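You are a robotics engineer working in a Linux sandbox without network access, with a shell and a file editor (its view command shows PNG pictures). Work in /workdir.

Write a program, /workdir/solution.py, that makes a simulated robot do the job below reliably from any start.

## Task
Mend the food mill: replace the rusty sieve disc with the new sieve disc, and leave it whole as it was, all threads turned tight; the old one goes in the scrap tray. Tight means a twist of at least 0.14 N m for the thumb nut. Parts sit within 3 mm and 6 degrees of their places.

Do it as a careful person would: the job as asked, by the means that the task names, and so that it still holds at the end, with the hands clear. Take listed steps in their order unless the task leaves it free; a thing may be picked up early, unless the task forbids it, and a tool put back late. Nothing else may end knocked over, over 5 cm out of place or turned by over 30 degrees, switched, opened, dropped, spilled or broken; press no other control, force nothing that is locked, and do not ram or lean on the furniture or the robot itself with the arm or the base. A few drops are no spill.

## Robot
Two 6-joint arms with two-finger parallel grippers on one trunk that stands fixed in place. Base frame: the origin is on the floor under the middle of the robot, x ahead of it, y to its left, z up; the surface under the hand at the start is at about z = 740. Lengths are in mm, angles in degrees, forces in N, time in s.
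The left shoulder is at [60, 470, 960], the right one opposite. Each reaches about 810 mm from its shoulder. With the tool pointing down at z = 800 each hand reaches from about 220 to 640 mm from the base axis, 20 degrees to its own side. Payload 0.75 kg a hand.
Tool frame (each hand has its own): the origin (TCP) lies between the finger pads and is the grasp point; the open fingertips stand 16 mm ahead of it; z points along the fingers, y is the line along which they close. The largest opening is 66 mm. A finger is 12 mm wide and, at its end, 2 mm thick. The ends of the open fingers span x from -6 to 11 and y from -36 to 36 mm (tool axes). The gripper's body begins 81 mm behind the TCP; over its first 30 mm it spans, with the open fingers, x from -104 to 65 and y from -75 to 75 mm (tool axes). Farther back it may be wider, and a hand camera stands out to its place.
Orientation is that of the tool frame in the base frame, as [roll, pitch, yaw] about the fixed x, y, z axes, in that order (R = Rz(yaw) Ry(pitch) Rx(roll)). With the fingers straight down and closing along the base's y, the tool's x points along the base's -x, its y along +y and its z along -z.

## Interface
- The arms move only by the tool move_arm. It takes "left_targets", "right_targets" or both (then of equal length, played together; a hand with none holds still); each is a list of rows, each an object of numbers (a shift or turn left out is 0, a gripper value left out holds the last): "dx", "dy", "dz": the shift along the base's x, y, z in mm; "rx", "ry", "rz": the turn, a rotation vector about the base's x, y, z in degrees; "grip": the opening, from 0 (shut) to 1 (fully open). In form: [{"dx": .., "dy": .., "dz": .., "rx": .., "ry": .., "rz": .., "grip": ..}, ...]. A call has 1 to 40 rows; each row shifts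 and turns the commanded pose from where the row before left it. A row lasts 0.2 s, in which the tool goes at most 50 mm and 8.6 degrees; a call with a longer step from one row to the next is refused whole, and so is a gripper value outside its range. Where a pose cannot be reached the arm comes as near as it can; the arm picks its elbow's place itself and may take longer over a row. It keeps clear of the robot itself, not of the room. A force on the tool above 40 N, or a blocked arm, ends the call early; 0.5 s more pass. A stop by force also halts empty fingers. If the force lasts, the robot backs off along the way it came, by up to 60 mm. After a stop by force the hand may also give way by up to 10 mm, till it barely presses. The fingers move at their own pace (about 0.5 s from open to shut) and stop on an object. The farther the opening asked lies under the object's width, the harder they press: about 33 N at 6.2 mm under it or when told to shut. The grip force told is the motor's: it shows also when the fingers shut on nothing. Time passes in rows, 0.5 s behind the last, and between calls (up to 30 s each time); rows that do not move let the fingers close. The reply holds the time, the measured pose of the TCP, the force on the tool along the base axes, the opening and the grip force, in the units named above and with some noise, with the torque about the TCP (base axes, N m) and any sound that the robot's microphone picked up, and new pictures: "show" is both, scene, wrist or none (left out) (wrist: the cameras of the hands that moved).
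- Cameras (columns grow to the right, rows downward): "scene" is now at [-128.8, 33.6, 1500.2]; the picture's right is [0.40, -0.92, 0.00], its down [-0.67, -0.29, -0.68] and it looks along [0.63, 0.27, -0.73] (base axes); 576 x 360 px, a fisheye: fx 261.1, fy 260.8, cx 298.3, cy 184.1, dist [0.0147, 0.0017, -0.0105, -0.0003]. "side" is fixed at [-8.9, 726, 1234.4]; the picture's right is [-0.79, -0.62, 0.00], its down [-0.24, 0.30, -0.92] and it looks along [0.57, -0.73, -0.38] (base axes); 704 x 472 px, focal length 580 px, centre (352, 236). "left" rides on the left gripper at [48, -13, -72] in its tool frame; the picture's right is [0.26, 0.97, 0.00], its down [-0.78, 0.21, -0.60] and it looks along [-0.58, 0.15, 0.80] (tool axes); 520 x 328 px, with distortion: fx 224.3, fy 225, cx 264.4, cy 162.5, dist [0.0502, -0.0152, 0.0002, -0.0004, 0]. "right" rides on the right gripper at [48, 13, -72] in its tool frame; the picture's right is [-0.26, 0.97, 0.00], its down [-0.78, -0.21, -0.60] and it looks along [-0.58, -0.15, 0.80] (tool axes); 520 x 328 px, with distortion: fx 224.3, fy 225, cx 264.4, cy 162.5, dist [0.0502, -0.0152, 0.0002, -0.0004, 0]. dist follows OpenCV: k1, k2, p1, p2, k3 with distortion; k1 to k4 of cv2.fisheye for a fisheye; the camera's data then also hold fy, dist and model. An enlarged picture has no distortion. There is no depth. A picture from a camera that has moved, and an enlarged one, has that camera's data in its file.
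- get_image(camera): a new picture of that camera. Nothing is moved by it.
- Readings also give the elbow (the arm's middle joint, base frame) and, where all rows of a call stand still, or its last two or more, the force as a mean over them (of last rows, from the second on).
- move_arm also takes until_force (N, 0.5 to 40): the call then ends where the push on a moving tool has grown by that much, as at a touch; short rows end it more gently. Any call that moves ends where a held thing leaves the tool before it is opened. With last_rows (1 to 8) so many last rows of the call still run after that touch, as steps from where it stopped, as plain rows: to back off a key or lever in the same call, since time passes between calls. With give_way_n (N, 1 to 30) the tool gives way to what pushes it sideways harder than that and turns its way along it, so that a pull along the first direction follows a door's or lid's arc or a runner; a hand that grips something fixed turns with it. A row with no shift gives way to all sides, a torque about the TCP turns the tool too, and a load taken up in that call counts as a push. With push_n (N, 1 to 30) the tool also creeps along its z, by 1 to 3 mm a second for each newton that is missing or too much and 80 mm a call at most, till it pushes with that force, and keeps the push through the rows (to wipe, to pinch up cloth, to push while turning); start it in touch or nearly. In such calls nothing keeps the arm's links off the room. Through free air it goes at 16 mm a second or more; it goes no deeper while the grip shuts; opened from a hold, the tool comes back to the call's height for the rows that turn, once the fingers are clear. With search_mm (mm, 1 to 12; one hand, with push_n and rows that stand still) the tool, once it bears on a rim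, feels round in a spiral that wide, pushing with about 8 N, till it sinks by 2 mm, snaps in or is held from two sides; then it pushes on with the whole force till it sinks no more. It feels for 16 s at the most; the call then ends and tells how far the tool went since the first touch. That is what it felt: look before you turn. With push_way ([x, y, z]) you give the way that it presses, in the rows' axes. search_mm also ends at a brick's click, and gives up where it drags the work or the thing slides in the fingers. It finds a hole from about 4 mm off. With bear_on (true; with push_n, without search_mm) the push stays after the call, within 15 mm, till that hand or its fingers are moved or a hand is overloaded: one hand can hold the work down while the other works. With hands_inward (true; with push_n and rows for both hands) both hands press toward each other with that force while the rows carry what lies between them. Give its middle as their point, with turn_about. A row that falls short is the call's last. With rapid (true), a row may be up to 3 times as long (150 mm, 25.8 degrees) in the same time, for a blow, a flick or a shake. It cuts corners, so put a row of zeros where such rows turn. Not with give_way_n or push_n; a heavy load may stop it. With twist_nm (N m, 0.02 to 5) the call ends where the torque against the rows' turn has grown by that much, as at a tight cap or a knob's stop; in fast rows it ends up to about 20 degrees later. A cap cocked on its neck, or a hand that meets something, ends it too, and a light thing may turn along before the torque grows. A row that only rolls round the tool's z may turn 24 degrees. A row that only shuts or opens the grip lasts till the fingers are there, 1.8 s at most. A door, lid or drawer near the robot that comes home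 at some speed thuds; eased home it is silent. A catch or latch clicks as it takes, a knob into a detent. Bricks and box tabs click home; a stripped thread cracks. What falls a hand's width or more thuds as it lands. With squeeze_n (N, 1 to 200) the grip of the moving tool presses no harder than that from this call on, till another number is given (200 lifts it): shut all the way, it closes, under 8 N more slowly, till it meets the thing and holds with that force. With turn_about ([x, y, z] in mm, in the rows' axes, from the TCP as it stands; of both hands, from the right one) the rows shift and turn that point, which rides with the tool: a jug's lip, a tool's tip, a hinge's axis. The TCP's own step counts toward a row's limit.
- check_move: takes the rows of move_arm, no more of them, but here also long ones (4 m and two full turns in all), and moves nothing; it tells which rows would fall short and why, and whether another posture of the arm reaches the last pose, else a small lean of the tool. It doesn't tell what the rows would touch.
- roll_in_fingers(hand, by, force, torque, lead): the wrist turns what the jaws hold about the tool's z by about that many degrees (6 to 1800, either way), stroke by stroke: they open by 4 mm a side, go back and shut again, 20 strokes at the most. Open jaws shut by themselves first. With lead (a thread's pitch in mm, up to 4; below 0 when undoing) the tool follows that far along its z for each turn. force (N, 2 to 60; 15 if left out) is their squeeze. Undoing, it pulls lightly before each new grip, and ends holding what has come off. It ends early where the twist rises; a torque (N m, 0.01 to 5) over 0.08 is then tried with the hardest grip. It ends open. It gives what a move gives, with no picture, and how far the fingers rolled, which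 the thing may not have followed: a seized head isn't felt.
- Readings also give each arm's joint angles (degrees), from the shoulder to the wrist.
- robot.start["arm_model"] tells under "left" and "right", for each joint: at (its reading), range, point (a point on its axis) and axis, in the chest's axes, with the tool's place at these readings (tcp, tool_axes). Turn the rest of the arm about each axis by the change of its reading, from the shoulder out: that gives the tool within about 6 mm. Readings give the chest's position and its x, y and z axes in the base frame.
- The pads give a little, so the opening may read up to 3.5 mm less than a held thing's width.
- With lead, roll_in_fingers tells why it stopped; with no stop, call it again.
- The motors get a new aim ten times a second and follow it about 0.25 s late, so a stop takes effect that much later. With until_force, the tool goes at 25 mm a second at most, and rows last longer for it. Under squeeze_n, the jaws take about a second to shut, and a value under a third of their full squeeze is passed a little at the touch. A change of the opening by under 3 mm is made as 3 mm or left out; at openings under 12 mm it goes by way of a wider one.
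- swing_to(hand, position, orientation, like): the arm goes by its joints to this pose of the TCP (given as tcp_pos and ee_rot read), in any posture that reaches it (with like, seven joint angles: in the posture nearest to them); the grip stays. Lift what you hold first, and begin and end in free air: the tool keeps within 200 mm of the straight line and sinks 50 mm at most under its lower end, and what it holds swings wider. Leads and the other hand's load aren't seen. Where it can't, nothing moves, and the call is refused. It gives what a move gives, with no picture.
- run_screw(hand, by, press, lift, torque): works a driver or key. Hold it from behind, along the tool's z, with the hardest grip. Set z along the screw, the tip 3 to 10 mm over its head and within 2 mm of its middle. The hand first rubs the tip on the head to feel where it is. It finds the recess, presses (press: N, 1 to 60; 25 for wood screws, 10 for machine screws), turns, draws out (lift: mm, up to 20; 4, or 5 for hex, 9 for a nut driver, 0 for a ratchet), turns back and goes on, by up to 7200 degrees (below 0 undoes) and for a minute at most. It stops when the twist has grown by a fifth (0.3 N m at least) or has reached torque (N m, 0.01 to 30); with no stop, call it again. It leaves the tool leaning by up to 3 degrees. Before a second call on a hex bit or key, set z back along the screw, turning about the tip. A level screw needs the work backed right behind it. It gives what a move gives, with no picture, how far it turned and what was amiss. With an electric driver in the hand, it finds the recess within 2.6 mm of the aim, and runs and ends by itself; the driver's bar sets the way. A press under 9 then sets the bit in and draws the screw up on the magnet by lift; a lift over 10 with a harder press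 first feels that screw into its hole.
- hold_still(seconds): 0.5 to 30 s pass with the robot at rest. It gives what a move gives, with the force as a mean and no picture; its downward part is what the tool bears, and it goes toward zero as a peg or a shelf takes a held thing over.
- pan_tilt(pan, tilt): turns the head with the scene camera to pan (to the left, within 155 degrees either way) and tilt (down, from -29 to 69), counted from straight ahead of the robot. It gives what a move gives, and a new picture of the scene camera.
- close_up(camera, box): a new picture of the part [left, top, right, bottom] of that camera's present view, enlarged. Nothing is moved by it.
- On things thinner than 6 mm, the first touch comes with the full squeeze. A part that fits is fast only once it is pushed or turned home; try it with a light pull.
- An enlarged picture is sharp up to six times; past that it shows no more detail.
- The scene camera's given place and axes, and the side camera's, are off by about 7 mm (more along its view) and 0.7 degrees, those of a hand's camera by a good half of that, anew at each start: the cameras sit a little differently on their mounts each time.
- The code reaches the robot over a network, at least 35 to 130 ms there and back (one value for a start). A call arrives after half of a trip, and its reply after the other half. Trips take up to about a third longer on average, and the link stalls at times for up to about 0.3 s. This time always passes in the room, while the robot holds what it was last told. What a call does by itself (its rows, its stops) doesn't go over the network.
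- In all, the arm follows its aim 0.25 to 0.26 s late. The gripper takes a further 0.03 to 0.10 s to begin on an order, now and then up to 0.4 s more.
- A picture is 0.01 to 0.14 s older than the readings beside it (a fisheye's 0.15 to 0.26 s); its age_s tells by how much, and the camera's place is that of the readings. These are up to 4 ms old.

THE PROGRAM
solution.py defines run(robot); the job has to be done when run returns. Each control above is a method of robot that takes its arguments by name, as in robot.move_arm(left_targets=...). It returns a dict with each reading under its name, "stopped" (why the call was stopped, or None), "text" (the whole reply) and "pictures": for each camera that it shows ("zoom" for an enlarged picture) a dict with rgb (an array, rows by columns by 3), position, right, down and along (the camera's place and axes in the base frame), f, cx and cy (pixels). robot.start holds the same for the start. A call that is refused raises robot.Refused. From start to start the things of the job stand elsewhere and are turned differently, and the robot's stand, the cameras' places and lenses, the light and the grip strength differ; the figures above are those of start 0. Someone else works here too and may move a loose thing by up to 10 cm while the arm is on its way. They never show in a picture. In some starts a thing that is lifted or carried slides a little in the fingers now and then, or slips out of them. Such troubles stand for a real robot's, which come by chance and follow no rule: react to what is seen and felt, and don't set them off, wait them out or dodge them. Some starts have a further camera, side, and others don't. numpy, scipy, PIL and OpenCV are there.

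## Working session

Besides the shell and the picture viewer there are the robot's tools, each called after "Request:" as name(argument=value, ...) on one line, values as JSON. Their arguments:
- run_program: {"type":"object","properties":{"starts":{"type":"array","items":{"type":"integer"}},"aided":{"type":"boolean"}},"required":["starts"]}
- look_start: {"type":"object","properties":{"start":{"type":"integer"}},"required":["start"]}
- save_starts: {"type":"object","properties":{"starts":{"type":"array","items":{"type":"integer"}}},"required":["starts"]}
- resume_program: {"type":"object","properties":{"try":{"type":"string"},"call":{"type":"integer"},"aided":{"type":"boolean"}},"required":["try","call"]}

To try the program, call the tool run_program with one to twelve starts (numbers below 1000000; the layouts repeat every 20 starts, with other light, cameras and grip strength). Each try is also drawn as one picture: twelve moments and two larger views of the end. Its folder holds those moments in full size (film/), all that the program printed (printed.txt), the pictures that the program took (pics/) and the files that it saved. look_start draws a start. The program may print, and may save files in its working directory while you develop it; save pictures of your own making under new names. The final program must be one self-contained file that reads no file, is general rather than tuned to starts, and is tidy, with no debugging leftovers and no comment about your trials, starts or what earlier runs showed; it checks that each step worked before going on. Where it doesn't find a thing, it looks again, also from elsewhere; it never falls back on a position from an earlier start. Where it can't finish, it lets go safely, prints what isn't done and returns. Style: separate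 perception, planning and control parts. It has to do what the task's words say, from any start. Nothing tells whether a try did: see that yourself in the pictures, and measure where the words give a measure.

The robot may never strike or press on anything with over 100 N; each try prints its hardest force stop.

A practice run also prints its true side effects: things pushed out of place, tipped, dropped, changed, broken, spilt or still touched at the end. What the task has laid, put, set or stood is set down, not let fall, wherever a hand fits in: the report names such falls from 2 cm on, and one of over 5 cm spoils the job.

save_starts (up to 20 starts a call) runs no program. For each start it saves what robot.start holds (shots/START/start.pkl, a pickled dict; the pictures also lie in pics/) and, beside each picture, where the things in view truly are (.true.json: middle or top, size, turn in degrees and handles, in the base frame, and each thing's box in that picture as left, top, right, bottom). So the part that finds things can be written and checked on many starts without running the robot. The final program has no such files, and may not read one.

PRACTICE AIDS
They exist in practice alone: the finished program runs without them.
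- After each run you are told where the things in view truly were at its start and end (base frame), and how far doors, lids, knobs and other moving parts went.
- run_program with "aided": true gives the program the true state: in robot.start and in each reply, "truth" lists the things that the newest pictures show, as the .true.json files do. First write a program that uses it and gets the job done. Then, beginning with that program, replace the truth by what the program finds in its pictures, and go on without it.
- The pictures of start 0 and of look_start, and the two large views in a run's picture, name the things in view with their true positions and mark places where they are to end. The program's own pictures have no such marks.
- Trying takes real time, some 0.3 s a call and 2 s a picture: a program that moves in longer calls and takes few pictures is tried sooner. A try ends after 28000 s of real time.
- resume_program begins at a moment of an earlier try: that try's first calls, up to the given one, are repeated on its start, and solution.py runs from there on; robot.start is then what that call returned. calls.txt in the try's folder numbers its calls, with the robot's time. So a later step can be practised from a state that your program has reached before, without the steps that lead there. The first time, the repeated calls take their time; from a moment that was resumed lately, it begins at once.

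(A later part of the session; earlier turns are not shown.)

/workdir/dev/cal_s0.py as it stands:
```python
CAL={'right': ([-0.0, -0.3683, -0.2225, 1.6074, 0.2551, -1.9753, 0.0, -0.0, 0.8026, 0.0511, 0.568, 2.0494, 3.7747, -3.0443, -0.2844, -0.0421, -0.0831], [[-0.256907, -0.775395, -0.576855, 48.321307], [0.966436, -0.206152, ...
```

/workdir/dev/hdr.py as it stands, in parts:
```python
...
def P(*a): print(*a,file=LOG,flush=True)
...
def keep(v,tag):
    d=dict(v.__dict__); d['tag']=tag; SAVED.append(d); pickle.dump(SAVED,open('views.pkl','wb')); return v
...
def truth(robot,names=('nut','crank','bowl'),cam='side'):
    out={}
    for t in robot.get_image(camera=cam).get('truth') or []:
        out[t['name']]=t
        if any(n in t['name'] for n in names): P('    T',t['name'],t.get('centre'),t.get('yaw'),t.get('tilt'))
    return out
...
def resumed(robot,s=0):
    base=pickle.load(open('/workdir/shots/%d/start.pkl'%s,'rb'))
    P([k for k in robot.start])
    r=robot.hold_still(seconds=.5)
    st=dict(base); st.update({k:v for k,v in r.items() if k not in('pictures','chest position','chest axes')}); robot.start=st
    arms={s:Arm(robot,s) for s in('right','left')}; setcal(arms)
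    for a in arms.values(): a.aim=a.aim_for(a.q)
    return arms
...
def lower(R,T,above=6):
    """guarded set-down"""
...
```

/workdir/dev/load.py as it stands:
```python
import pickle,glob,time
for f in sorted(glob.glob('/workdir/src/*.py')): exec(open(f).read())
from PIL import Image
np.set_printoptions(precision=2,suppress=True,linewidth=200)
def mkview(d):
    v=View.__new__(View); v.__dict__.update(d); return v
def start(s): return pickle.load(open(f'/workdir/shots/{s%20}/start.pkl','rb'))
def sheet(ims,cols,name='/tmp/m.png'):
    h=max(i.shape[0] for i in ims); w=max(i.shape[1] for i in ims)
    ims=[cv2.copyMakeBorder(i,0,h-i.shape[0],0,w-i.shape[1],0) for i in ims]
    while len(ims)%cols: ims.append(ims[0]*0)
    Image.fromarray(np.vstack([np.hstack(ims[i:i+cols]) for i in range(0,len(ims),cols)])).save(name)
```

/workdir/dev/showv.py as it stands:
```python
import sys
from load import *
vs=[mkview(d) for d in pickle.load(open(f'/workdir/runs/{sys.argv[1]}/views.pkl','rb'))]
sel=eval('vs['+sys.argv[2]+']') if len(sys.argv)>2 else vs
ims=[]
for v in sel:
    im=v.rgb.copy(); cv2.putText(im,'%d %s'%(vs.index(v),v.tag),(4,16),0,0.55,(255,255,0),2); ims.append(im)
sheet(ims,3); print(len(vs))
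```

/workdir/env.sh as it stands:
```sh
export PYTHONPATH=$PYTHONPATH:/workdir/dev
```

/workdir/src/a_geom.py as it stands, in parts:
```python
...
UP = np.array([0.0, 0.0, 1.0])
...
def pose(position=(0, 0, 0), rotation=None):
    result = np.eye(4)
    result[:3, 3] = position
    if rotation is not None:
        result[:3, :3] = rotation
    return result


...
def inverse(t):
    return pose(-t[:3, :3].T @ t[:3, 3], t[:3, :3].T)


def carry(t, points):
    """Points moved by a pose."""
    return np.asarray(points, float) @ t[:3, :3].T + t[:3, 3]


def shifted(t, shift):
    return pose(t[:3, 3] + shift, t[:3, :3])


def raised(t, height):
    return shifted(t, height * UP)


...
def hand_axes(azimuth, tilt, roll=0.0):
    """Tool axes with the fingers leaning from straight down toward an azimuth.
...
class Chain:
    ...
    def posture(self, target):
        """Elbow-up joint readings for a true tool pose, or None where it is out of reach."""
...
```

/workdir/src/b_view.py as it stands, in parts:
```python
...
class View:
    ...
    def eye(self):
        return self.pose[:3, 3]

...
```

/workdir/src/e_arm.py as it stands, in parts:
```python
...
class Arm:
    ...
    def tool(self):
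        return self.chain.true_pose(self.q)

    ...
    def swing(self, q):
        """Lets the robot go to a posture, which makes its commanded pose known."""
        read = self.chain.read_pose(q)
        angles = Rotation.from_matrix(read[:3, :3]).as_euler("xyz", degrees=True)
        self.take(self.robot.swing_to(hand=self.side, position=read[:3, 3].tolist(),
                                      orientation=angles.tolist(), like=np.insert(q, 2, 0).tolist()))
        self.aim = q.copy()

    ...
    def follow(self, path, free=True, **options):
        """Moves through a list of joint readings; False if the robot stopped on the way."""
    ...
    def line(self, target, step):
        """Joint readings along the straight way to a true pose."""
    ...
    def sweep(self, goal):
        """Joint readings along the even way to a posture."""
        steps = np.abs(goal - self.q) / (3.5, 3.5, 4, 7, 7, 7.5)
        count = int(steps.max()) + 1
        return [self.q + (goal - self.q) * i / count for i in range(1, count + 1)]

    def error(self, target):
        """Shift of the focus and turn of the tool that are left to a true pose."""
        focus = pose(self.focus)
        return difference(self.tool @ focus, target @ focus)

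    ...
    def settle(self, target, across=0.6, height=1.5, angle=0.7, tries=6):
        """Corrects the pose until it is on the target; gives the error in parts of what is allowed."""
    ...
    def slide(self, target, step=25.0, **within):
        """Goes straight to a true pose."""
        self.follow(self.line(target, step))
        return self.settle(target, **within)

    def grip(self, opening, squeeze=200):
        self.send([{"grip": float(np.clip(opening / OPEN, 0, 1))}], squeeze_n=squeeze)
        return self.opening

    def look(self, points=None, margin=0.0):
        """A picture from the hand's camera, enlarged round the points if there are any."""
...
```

```bash
cd /workdir && . env.sh; tail -n +2 runs/016_start0/log.txt; python dev/showv.py 016_start0 :15
```

```text
bridge 31.5 [-0.63  0.59 -0.35 -0.17  0.23 -0.13]
16.6 [ 1.87  0.11  2.04  0.14 -0.18 -0.1 ] [ 0.4  0.4 -2. ]
33.2 [-0.54  0.18  3.13  0.23 -0.16 -0.26] [ 3.5  3.5 -1.6]
49.8 [-0.05 -0.12  4.11  0.12 -0.1  -0.25] [ 1.7  3.2 -0.9]
66.4 [ 0.97 -0.25  1.37  0.07 -0.3  -0.24] [ 0.3  1.1 -1.5]
83.0 [ 0.15  0.03  0.98  0.17 -0.27 -0.05] [ 0.3  0.9 -0.6]
    T food mill bowl [441.0, -57.0, 821.0] -55.0 0
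    T sieve disc [534.0, -342.0, 753.0] 177.0 0
    T mill paddle [471.0, -107.0, 821.0] -54.0 0
    T mill bridge [465.0, -97.0, 925.0] -55.0 0
    T rusty sieve disc [465.0, -97.0, 786.0] -55.0 0
    low 6.297475948174224 [-1.4 -0.4 -0.5]
    low 4.347553435215673 [-2.8 -0.1  0.9]
    low 2.2627961811758723 [-2.8 -0.3  0.8]
    low 0.6213164826826869 [-1.5  0.4  2.9]
    low 0.44624698259178786 [-3.6  0.1  4.9]
    T food mill bowl [441.0, -57.0, 821.0] -55.0 0
    T sieve disc [534.0, -342.0, 753.0] 177.0 0
    T mill paddle [471.0, -107.0, 821.0] -54.0 0
    T mill bridge [331.0, -403.0, 751.0] -55.0 0
    T rusty sieve disc [465.0, -97.0, 786.0] -55.0 0
paddle 17.2 [ 0.26  0.33  1.15  0.15 -0.09 -0.07]
19.714285714285715 [ 0.93  0.51  0.01  0.06 -0.08 -0.12] [-1.  -0.1 -1.1]
39.42857142857143 [ 0.59 -0.14 -0.3   0.1  -0.09 -0.28] [ 0.6  1.8 -0.8]
59.142857142857146 [ 0.67  0.89 -1.26 -0.06  0.1  -0.05] [-2.2 -1.9 -1.5]
78.85714285714286 [ 0.15  0.47  0.03  0.04  0.   -0.05] [0.6 2.  0.6]
98.57142857142857 [ 0.85 -0.93 -0.97  0.01 -0.01 -0.09] [2.3 3.4 0.9]
118.28571428571429 [-1.15  0.45 -0.56 -0.06  0.14 -0.19] [3.1 4.1 1. ]
138.0 [ 1.14  0.56  0.33 -0.04  0.02 -0.24] [-0.1 -0.3 -1. ]
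    T food mill bowl [441.0, -57.0, 821.0] -55.0 0
    T sieve disc [534.0, -342.0, 753.0] 177.0 0
    T mill paddle [470.0, -107.0, 960.0] -54.0 1
    T mill bridge [331.0, -403.0, 751.0] -55.0 0
    T rusty sieve disc [465.0, -97.0, 786.0] -55.0 0
    low 4.983870604950425 [-1.  -1.1  0.7]
    low 3.4241897695046646 [-0.6 -0.2  1.2]
    low 2.2744435961486715 [0.3 0.8 1.2]
    low 0.26788268138898275 [1.3 1.3 1.6]
    low -0.9930375982382884 [-0.6 -0.1  3. ]
    low -1.3439010373543852 [1.6 1.4 4.3]
    low -1.506657955157948 [-1.6  0.2  8.1]
    T food mill bowl [441.0, -57.0, 821.0] -55.0 0
    T sieve disc [534.0, -342.0, 753.0] 177.0 0
    T mill paddle [540.0, -235.0, 784.0] -54.0 0
    T mill bridge [331.0, -403.0, 751.0] -55.0 0
    T rusty sieve disc [465.0, -97.0, 786.0] -55.0 0
no 0 40
no 70 30
no 0 20
no 20 30
no 70 40
no 20 35
no 20 75
no 90 40
no 20 35
no 20 75
25
```

View /tmp/m.png

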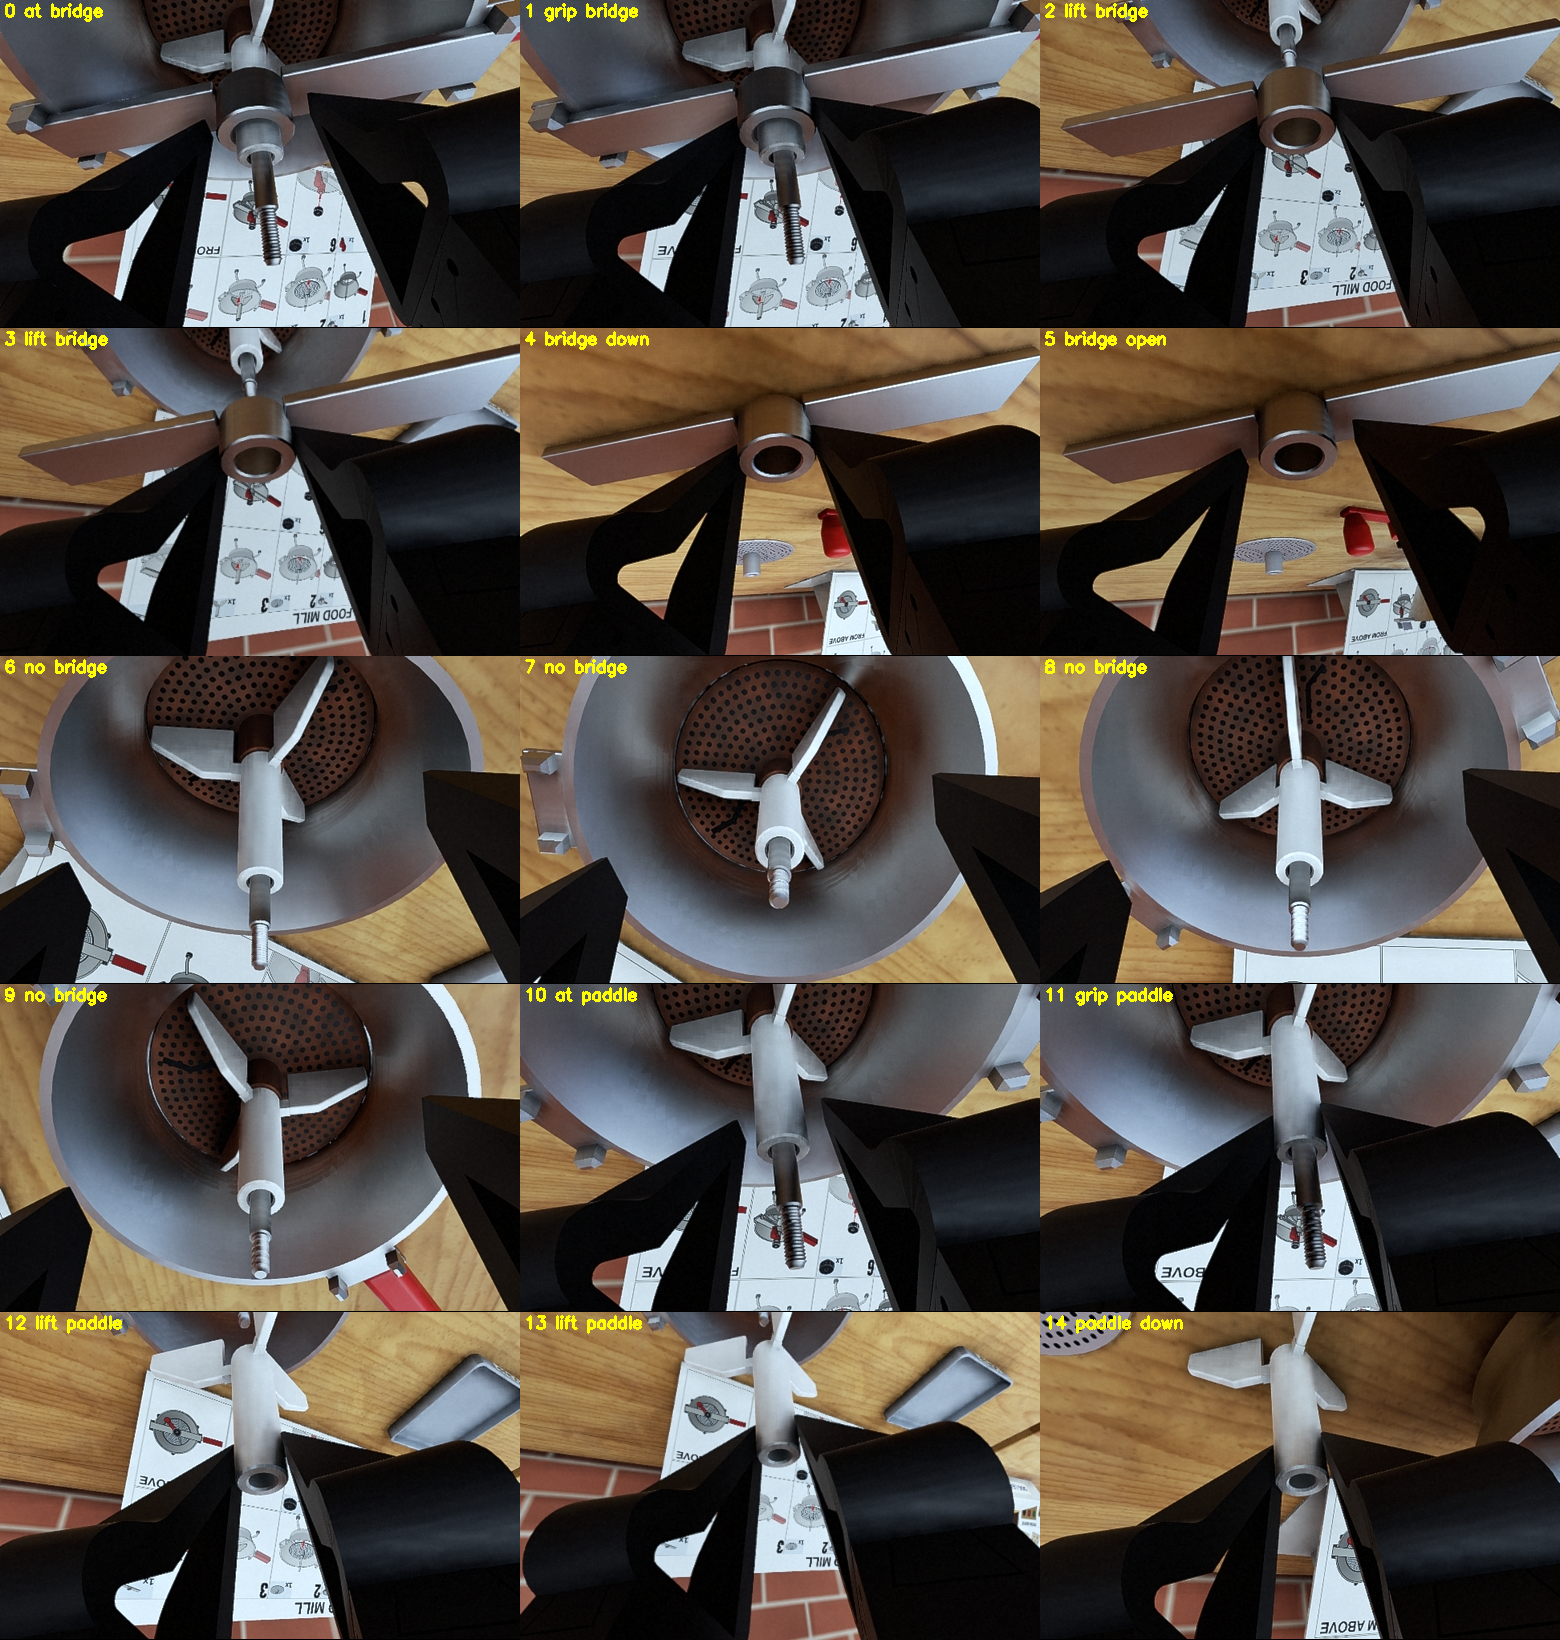

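```bash
cd /workdir && . env.sh; python dev/showv.py 016_start0 15:
```

```text
25
```

View /tmp/m.png

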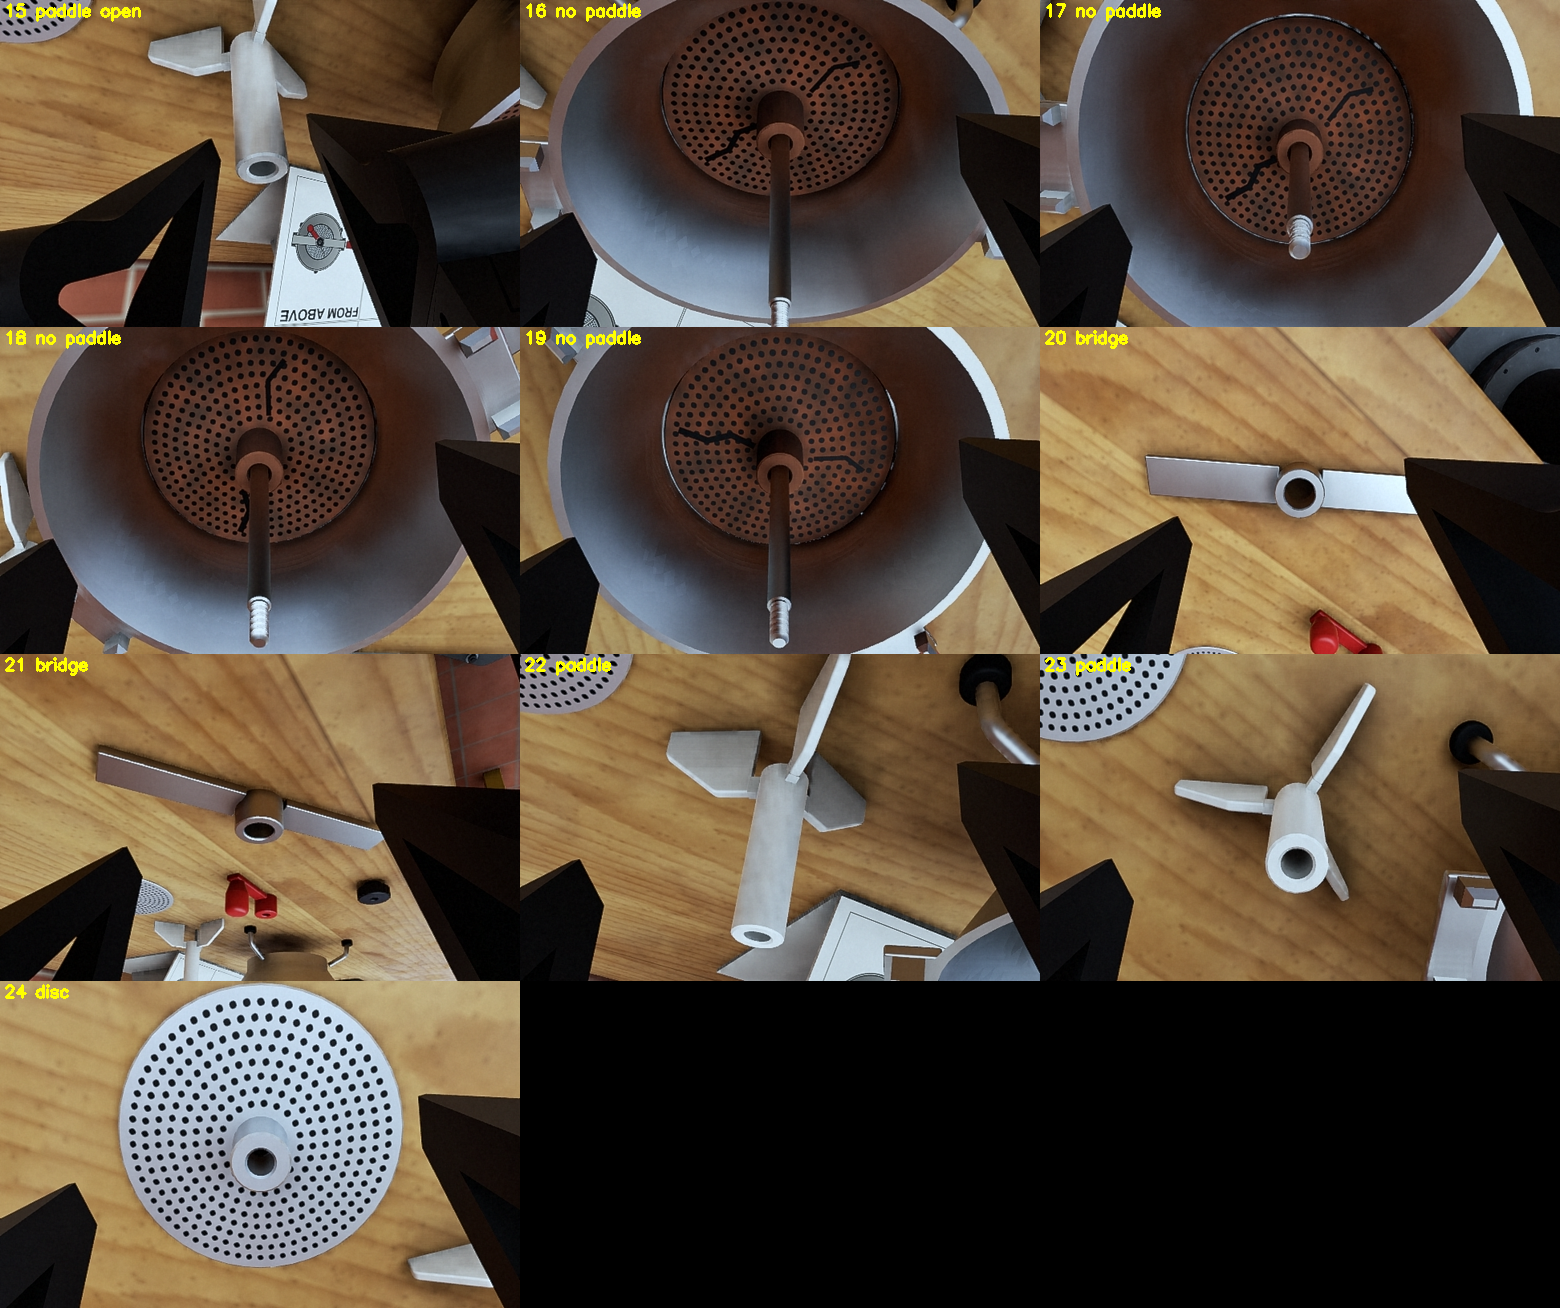

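```bash
cd /workdir && . env.sh; tail -1 runs/016_start0/calls.txt; cat >> dev/load.py <<'EOF'
def views(run): return [mkview(d) for d in pickle.load(open(f'/workdir/runs/{run}/views.pkl','rb'))]
def onplane(v,px,z):
    r=v.pose[:3,:3]@np.r_[(np.array(px)-v.centre)/v.focal,1]; return v.eye+r*(z-v.eye[2])/r[2]
EOF
python -c "
from load import *
v=views('016_start0'); print(onplane(v[24],(261,180),766), onplane(v[23],(257,208),828), onplane(v[20],(260,167),762), onplane(v[17],(260,251),903),onplane(v[19],(259,314),903))
for i in (4,14): print(v[i].hand[:3,3])
v=views('015_start0')
for i in (0,10): print(v[i].hand[:3,3])
"
```

```text
321 587.8 s move_arm
[ 532.8  -336.91  766.  ] [ 530.68 -220.45  828.  ] [ 330.61 -399.21  762.  ] [461.65 -92.75 903.  ] [461.88 -93.5  903.  ]
[ 330.86 -399.08  766.2 ]
[ 531.24 -219.69  827.57]
[ 298.58 -232.28  759.46]
[ 404.97 -256.29  764.97]
```

```bash
cd /workdir && cat > dev/exp11.py <<'EOF'
def run(robot):
    arms=resumed(robot); L,R=arms['left'],arms['right']
    c=np.array([461.8,-93.0,0])
    R.swing(R.chain.posture(pose((400,-200,1000),hand_axes(40,24))))
    ALL=('bowl','bridge','paddle','disc','crank','nut')
    def G(xy,z,az=40,tilt=24): return pose((xy[0],xy[1],z),hand_axes(az,tilt))@pose((0,0,-10))
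    def goto(T,high=1000):
        R.follow(R.line(raised(R.tool,high-R.tool[2,3]),30)); R.follow(R.line(raised(T,high-T[2,3]),30))
    def put(name,xy,zt,zseat,foot,opening,wide,az=40):
        T=G(xy,zt,az); goto(raised(T,0),max(T[2,3]+10,960)); R.grip(opening); R.slide(raised(T,25),20); R.slide(T,8)
        R.grip(0,20); P(name,R.opening,R.error(T)); keep(R.look([R.tool[:3,3]-20*UP],wide),'grip '+name)
        T=G(c,zseat,az); top=903+8-foot
        goto(T,T[2,3]+top+8); R.focus=carry(inverse(T),c+foot*UP); P(R.slide(raised(T,top),5),R.error(raised(T,top)))
        keep(R.look([c+905*UP],wide),'over '+name)
        for h in np.r_[top-18:6:-20]:
            R.follow(R.line(raised(T,h),4),free=False); P('  ',h,R.error(raised(T,h)),R.force)
        lower(R,T,5); R.focus=np.zeros(3); R.grip(opening); keep(R.look([R.tool[:3,3]-20*UP],wide),'seated '+name)
        R.follow(R.line(raised(T,935-T[2,3]),8)); truth(robot,ALL)
    T=G(c,794); goto(T,960); R.grip(34); R.slide(raised(T,60),15); keep(R.look([c+800*UP],60),'near disc');R.slide(raised(T,20),8); R.slide(T,5); P(R.force)
    keep(R.look([c+790*UP],60),'at disc'); R.grip(0,20); P('disc',R.opening,R.error(T)); keep(R.look([c+790*UP],60),'grip disc')
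    for h in range(20,150,20):
        R.follow(R.line(raised(T,h),5),free=False); P(h,R.error(raised(T,h)),R.force)
    keep(R.look(),'lift disc'); truth(robot,ALL)
    T=G((300,-110),761,20); goto(T,955); R.follow(R.line(raised(T,30),30)); lower(R,T); R.grip(40); keep(R.look(),'old down'); truth(robot,ALL)
    put('disc',(532.8,-336.9),761,794,773,36,60)
    put('paddle',(530.7,-220.4),820,857,799,34,60)
    put('bridge',(330.6,-399.2),756,848,832,46,100)
    put('crank',(405,-256.3),755,880,865,38,60)
    T=pose((298.3,-231.5,759.5),hand_axes(40,0)); goto(T,950); R.grip(44); R.slide(raised(T,25),20); R.slide(T,8); R.grip(0,15)
    keep(R.look([R.tool[:3,3]-10*UP],35),'grip nut')
    T=pose(c+(903+8+19.5)*UP,hand_axes(40,0,-140)); goto(pose(c,hand_axes(40,0)),945); R.follow(R.sweep(R.chain.posture(T))); R.settle(T); keep(R.look([c+905*UP],35),'over nut'); truth(robot,ALL)
EOF
cat src/a_geom.py src/b_view.py src/e_arm.py dev/hdr.py dev/cal_s0.py dev/exp11.py > solution.py
```

```text
(no output)
```

Request:
resume_program(try="016_start0", call=321, aided=true)

```text
start 0: the program ran to its end; ended at 979 s after 232 calls; force stops 0; side effects: fm nut is still touched; picture: runs/017_start0/film.png
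truly, at the start (base frame, mm): food mill bowl middle [439.0, -46.0, 821.0], turned -48.0 degrees; sieve disc middle [534.0, -342.0, 753.0], turned 177.0 degrees; mill paddle middle [475.0, -92.0, 821.0], turned -48.0 degrees; mill bridge middle [467.0, -83.0, 843.0], turned -48.0 degrees; mill crank middle [468.0, -112.0, 883.0], turned -88.0 degrees; thumb nut middle [467.0, -83.0, 894.0], turned -48.0 degrees; rusty sieve disc middle [467.0, -83.0, 786.0], turned -48.0 degrees; scrap tray top [525.0, 295.0, 744.0], turned -90.0 degrees
truly, at the end (base frame, mm): food mill bowl middle [442.0, -57.0, 821.0], turned -55.0 degrees; sieve disc middle [466.0, -97.0, 786.0], turned 180.0 degrees; mill paddle middle [471.0, -108.0, 821.0], turned -62.0 degrees; mill bridge middle [466.0, -98.0, 843.0], turned -55.0 degrees; mill crank middle [411.0, -207.0, 752.0], turned -62.0 degrees; thumb nut middle [463.0, -97.0, 931.0], turned 54.0 degrees; rusty sieve disc middle [306.0, -112.0, 753.0], turned -79.0 degrees; scrap tray top [525.0, 295.0, 744.0], turned -90.0 degrees; leaflet middle [734.0, 58.0, 873.0], turned -93.0 degrees; scrap tray middle [525.0, 295.0, 752.0], turned -90.0 degrees
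```

```bash
cd /workdir && . env.sh; tail -n +2 runs/017_start0/log.txt | grep -v "   low"; python dev/showv.py 017_start0
```

```text
[ 0.   0.4 -0.2]
disc 20.2 [-0.02 -0.05 -0.67 -0.19  0.12 -0.16]
20 [ 0.01  0.12  2.33  0.19  0.03 -0.07] [ 1.2  1.  -1.9]
40 [ 0.25 -0.57  0.82  0.18 -0.15 -0.1 ] [ 0.8  1.5 -1.5]
60 [-0.48 -0.45  2.06  0.03 -0.   -0.25] [ 2.7  2.2 -0.1]
80 [-0.42 -0.07  0.28  0.22  0.1  -0.3 ] [ 2.4  2.7 -0.2]
100 [-0.25  0.09  0.83  0.2  -0.03 -0.14] [-1.5 -0.6 -1.9]
120 [-0.3  -0.03  0.4   0.04 -0.15 -0.21] [-1.  -0.4 -0.9]
140 [-0.79  1.15 -0.57  0.21  0.13 -0.16] [ 0.7 -0.1 -0.7]
    T food mill bowl [441.0, -57.0, 821.0] -55.0 0
    T sieve disc [534.0, -342.0, 753.0] 177.0 0
    T mill paddle [540.0, -235.0, 784.0] -54.0 0
    T mill bridge [331.0, -403.0, 751.0] -55.0 0
    T mill crank [406.0, -288.0, 759.0] -92.0 0
    T thumb nut [300.0, -235.0, 748.0] -86.0 0
    T rusty sieve disc [466.0, -99.0, 926.0] -55.0 0
    T food mill bowl [441.0, -57.0, 821.0] -55.0 0
    T sieve disc [534.0, -342.0, 753.0] 177.0 0
    T mill paddle [540.0, -235.0, 784.0] -54.0 0
    T mill bridge [331.0, -403.0, 751.0] -55.0 0
    T mill crank [406.0, -288.0, 759.0] -92.0 0
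    T thumb nut [300.0, -235.0, 748.0] -86.0 0
    T rusty sieve disc [306.0, -112.0, 753.0] -79.0 0
disc 20.2 [-0.3   1.12 -0.11  0.26 -0.35 -0.1 ]
0.9566038026040454 [ 0.51  0.27 -0.39 -0.1   0.2   0.06]
   120 [-0.52  0.72  0.45  0.02  0.03  0.04] [2.9 2.9 0.3]
   100 [-0.12  0.11  1.25  0.19  0.01  0.01] [ 1.9  2.  -1.7]
   80 [ 0.73 -0.04 -0.62 -0.02 -0.04 -0.19] [ 0.   1.6 -0.2]
   60 [ 0.7   0.28  1.2   0.31 -0.26 -0.09] [-2.7 -0.9 -0.9]
   40 [ 0.5   0.51  1.12  0.11 -0.23 -0.01] [-2.6 -2.4 -2. ]
   20 [ 0.63  0.07  1.34  0.15 -0.2  -0.12] [-0.6  1.1 -0.1]
    T food mill bowl [441.0, -57.0, 821.0] -55.0 0
    T sieve disc [465.0, -98.0, 786.0] 179.0 0
    T mill paddle [540.0, -235.0, 784.0] -54.0 0
    T mill bridge [331.0, -403.0, 751.0] -55.0 0
    T mill crank [406.0, -288.0, 759.0] -92.0 0
    T thumb nut [300.0, -235.0, 748.0] -86.0 0
    T rusty sieve disc [306.0, -112.0, 753.0] -79.0 0
paddle 16.9 [-0.38  0.18 -0.65 -0.15  0.14 -0.13]
3.1337953054664816 [-0.59  1.79  0.03  0.2  -0.14  0.01]
   94 [ 0.08  2.06  0.83  0.26 -0.08 -0.02] [-1.6 -0.9 -1.7]
   74 [-0.1   0.53  0.15  0.16 -0.01 -0.1 ] [-1.2 -1.6 -2. ]
   54 [-0.32  0.37  0.22  0.04 -0.22 -0.21] [0.4 1.3 0.1]
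   34 [ 0.03  0.67  1.25  0.16 -0.07 -0.43] [-1.8 -0.1 -1. ]
   14 [-0.13  0.23  2.37  0.11 -0.1  -0.4 ] [ 0.5  1.3 -0.4]
    T food mill bowl [441.0, -57.0, 821.0] -55.0 0
    T sieve disc [465.0, -98.0, 786.0] 179.0 0
    T mill paddle [472.0, -107.0, 821.0] -54.0 0
    T mill bridge [331.0, -403.0, 751.0] -55.0 0
    T mill crank [406.0, -288.0, 759.0] -92.0 0
    T thumb nut [300.0, -235.0, 748.0] -86.0 0
    T rusty sieve disc [306.0, -112.0, 753.0] -79.0 0
bridge 31.5 [-1.39  1.65 -0.34 -0.26  0.02  0.21]
2.1321241940630147 [-1.15  0.56 -0.97 -0.01  0.24 -0.2 ]
   61 [-1.53  2.33  2.87  0.23  0.03 -0.17] [ 0.4 -0.2 -1.3]
   41 [-0.68  2.54  2.5   0.23 -0.11 -0.01] [-0.2  0.2 -1. ]
   21 [ -5.63  -1.9  -12.06  -0.98   1.21  -0.15] [ 0.2 -1.2  8.1]
    T food mill bowl [442.0, -57.0, 821.0] -55.0 0
    T sieve disc [466.0, -98.0, 786.0] 179.0 0
    T mill paddle [470.0, -108.0, 821.0] -62.0 0
    T mill bridge [465.0, -98.0, 843.0] -55.0 0
    T mill crank [406.0, -288.0, 759.0] -92.0 0
    T thumb nut [300.0, -235.0, 748.0] -86.0 0
    T rusty sieve disc [306.0, -112.0, 753.0] -79.0 0
crank 22.9 [-0.02  1.11 -0.89 -0.37  0.26 -0.28]
1.8972456784616232 [-0.88  0.73 -0.3  -0.11  0.77  0.3 ]
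   28 [-1.12 -0.46 -2.99 -0.24  0.48 -0.2 ] [-2.9 -0.7  2.5]
   8 [ -1.48  -5.22 -24.34  -1.58   1.96  -0.32] [-9.3 -5.9 14.8]
    T food mill bowl [442.0, -57.0, 821.0] -55.0 0
    T sieve disc [466.0, -97.0, 786.0] 180.0 0
    T mill paddle [471.0, -108.0, 821.0] -62.0 0
    T mill bridge [466.0, -98.0, 843.0] -55.0 0
    T mill crank [411.0, -207.0, 752.0] -62.0 90
    T thumb nut [300.0, -235.0, 748.0] -86.0 0
    T rusty sieve disc [306.0, -112.0, 753.0] -79.0 0
    T food mill bowl [442.0, -57.0, 821.0] -55.0 0
    T sieve disc [466.0, -97.0, 786.0] 180.0 0
    T mill paddle [471.0, -108.0, 821.0] -62.0 0
    T mill bridge [466.0, -98.0, 843.0] -55.0 0
    T mill crank [411.0, -207.0, 752.0] -62.0 90
    T thumb nut [463.0, -97.0, 930.0] 54.0 6
    T rusty sieve disc [306.0, -112.0, 753.0] -79.0 0
19
```

View /tmp/m.png

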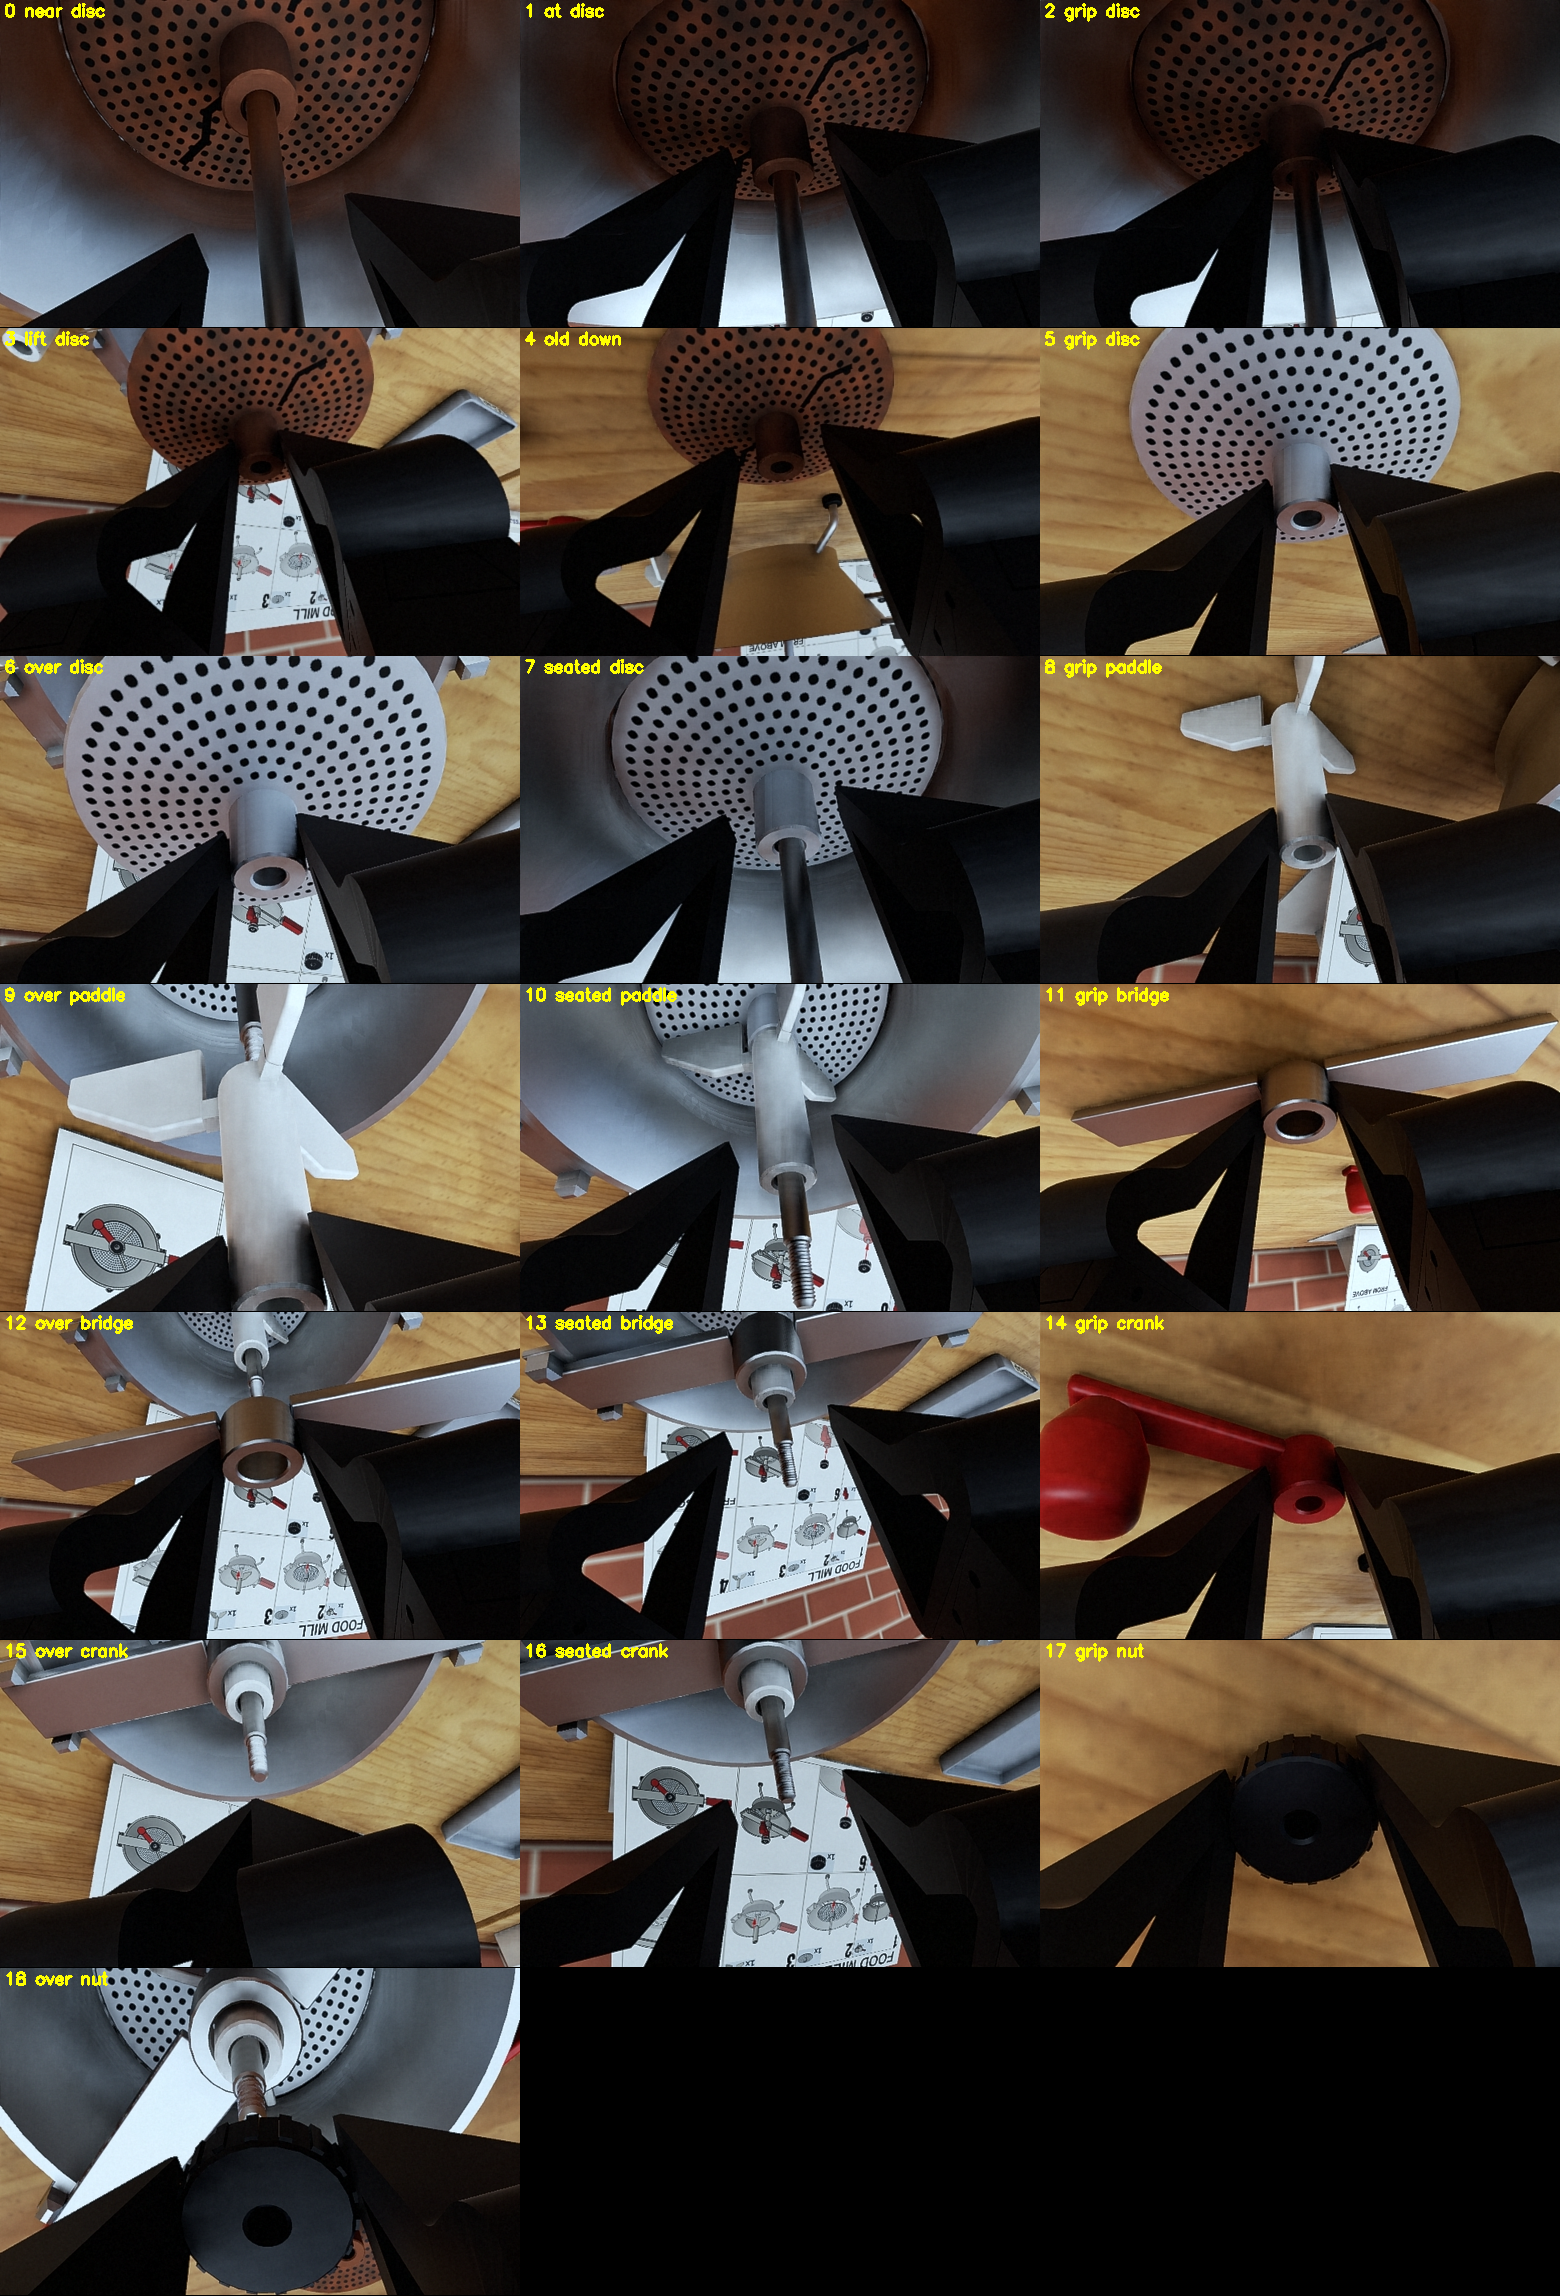

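```bash
cd /workdir && . env.sh; ls runs/017_start0 runs/017_start0/film; awk '$1>=485 && $1<=530' runs/017_start0/calls.txt | cut -c1-250; cat runs/017_start0/printed.txt | tail
```

```text
runs/017_start0:
calls.txt
film
film.png
log.txt
pics
printed.txt
solution.py
views.pkl

runs/017_start0/film:
00_419s.png
01_442s.png
02_494s.png
03_520s.png
04_581s.png
05_612s.png
06_681s.png
07_717s.png
08_797s.png
09_840s.png
10_931s.png
11_979s.png
485 866.3 s move_arm
486 867.9 s move_arm
487 869.5 s move_arm
488 871.0 s move_arm
489 872.8 s move_arm
490 874.9 s move_arm
491 876.5 s move_arm
492 878.1 s move_arm
493 879.6 s move_arm
494 881.2 s move_arm
495 882.8 s move_arm
496 884.3 s move_arm
497 885.7 s move_arm
498 885.8 s close_up
499 887.8 s move_arm
500 890.7 s move_arm
501 892.9 s move_arm
502 894.5 s move_arm
503 896.0 s move_arm
504 897.6 s move_arm
505 899.1 s move_arm
506 900.7 s move_arm
507 902.3 s move_arm
508 902.3 s close_up
509 904.9 s move_arm
510 907.7 s move_arm
511 910.0 s move_arm
512 911.6 s move_arm
513 913.2 s move_arm
514 914.8 s move_arm
515 916.4 s move_arm
516 918.0 s move_arm
517 919.5 s move_arm
518 920.3 s move_arm
519 921.9 s move_arm
520 923.7 s move_arm
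521 923.7 s close_up
522 926.2 s move_arm
523 926.3 s get_image
524 928.2 s move_arm
525 931.2 s move_arm
526 932.2 s move_arm
527 935.3 s move_arm
528 936.9 s move_arm
529 938.6 s move_arm
530 940.1 s move_arm
```

View /workdir/runs/017_start0/film.png

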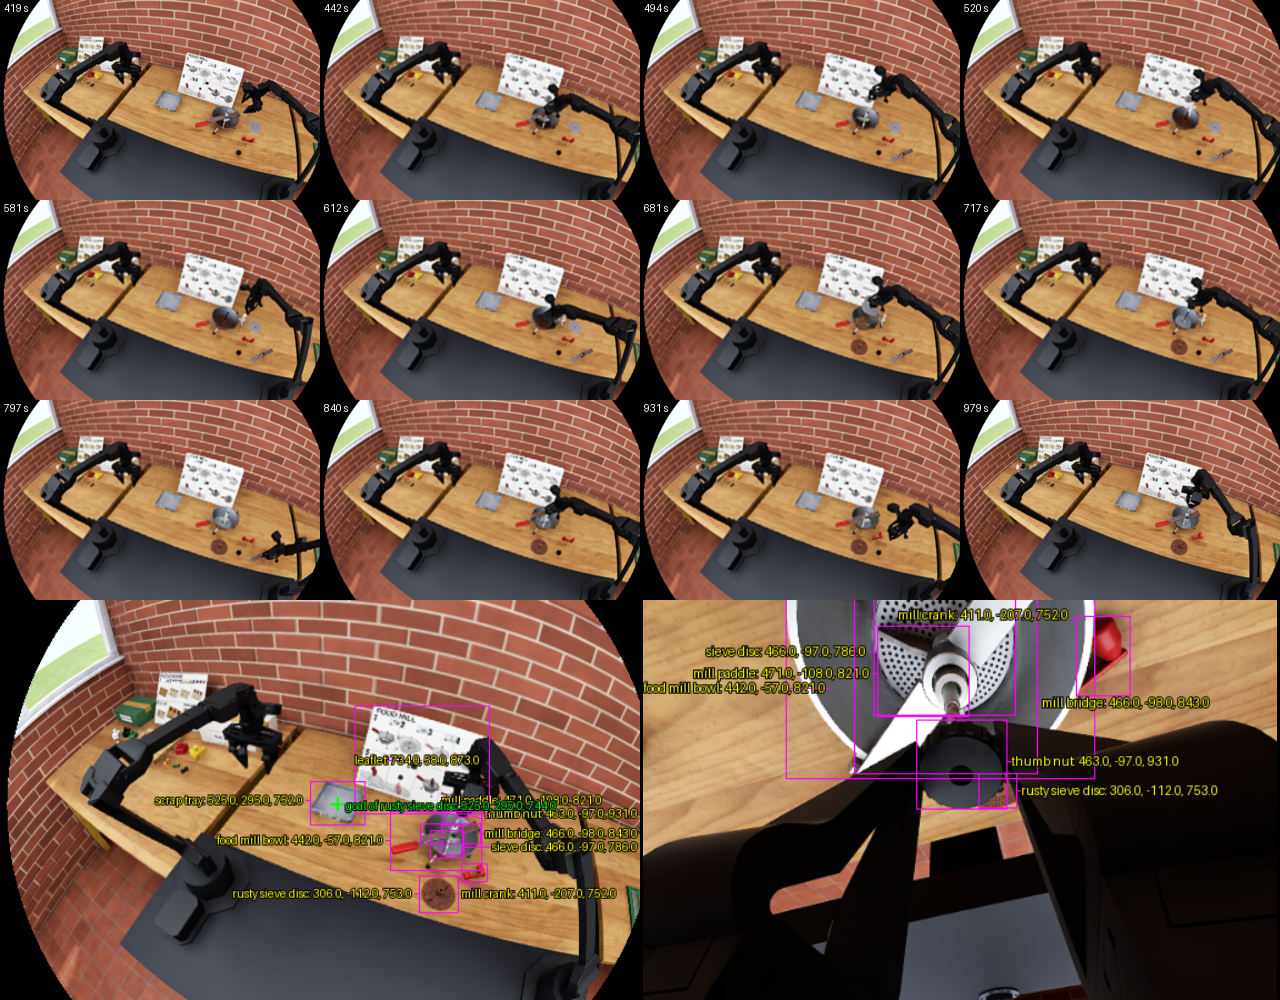

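```bash
cd /workdir && cat > dev/exp12.py <<'EOF'
def run(robot):
    arms=resumed(robot); L,R=arms['left'],arms['right']
    P(R.reply['right_grip_force'],R.opening); truth(robot,('crank',))
    T=R.tool
    for h in range(20,220,30):
        R.follow(R.line(raised(T,h),30)); P(h,R.opening,R.reply['right_grip_force'],R.reply['stopped']); truth(robot,('crank',))
    T=R.tool
    for i in range(1,7):
        R.follow(R.line(shifted(T,np.array([57,163,0])*i/6),30)); P(i,R.opening,R.reply['right_grip_force'],R.reply['stopped']); truth(robot,('crank',))
        if R.reply['stopped']: P(R.reply['text']); break
        if i%2: keep(R.look([R.tool[:3,3]-20*UP],60),'carry')
EOF
cat src/a_geom.py src/b_view.py src/e_arm.py dev/hdr.py dev/cal_s0.py dev/exp12.py > solution.py
```

```text
(no output)
```

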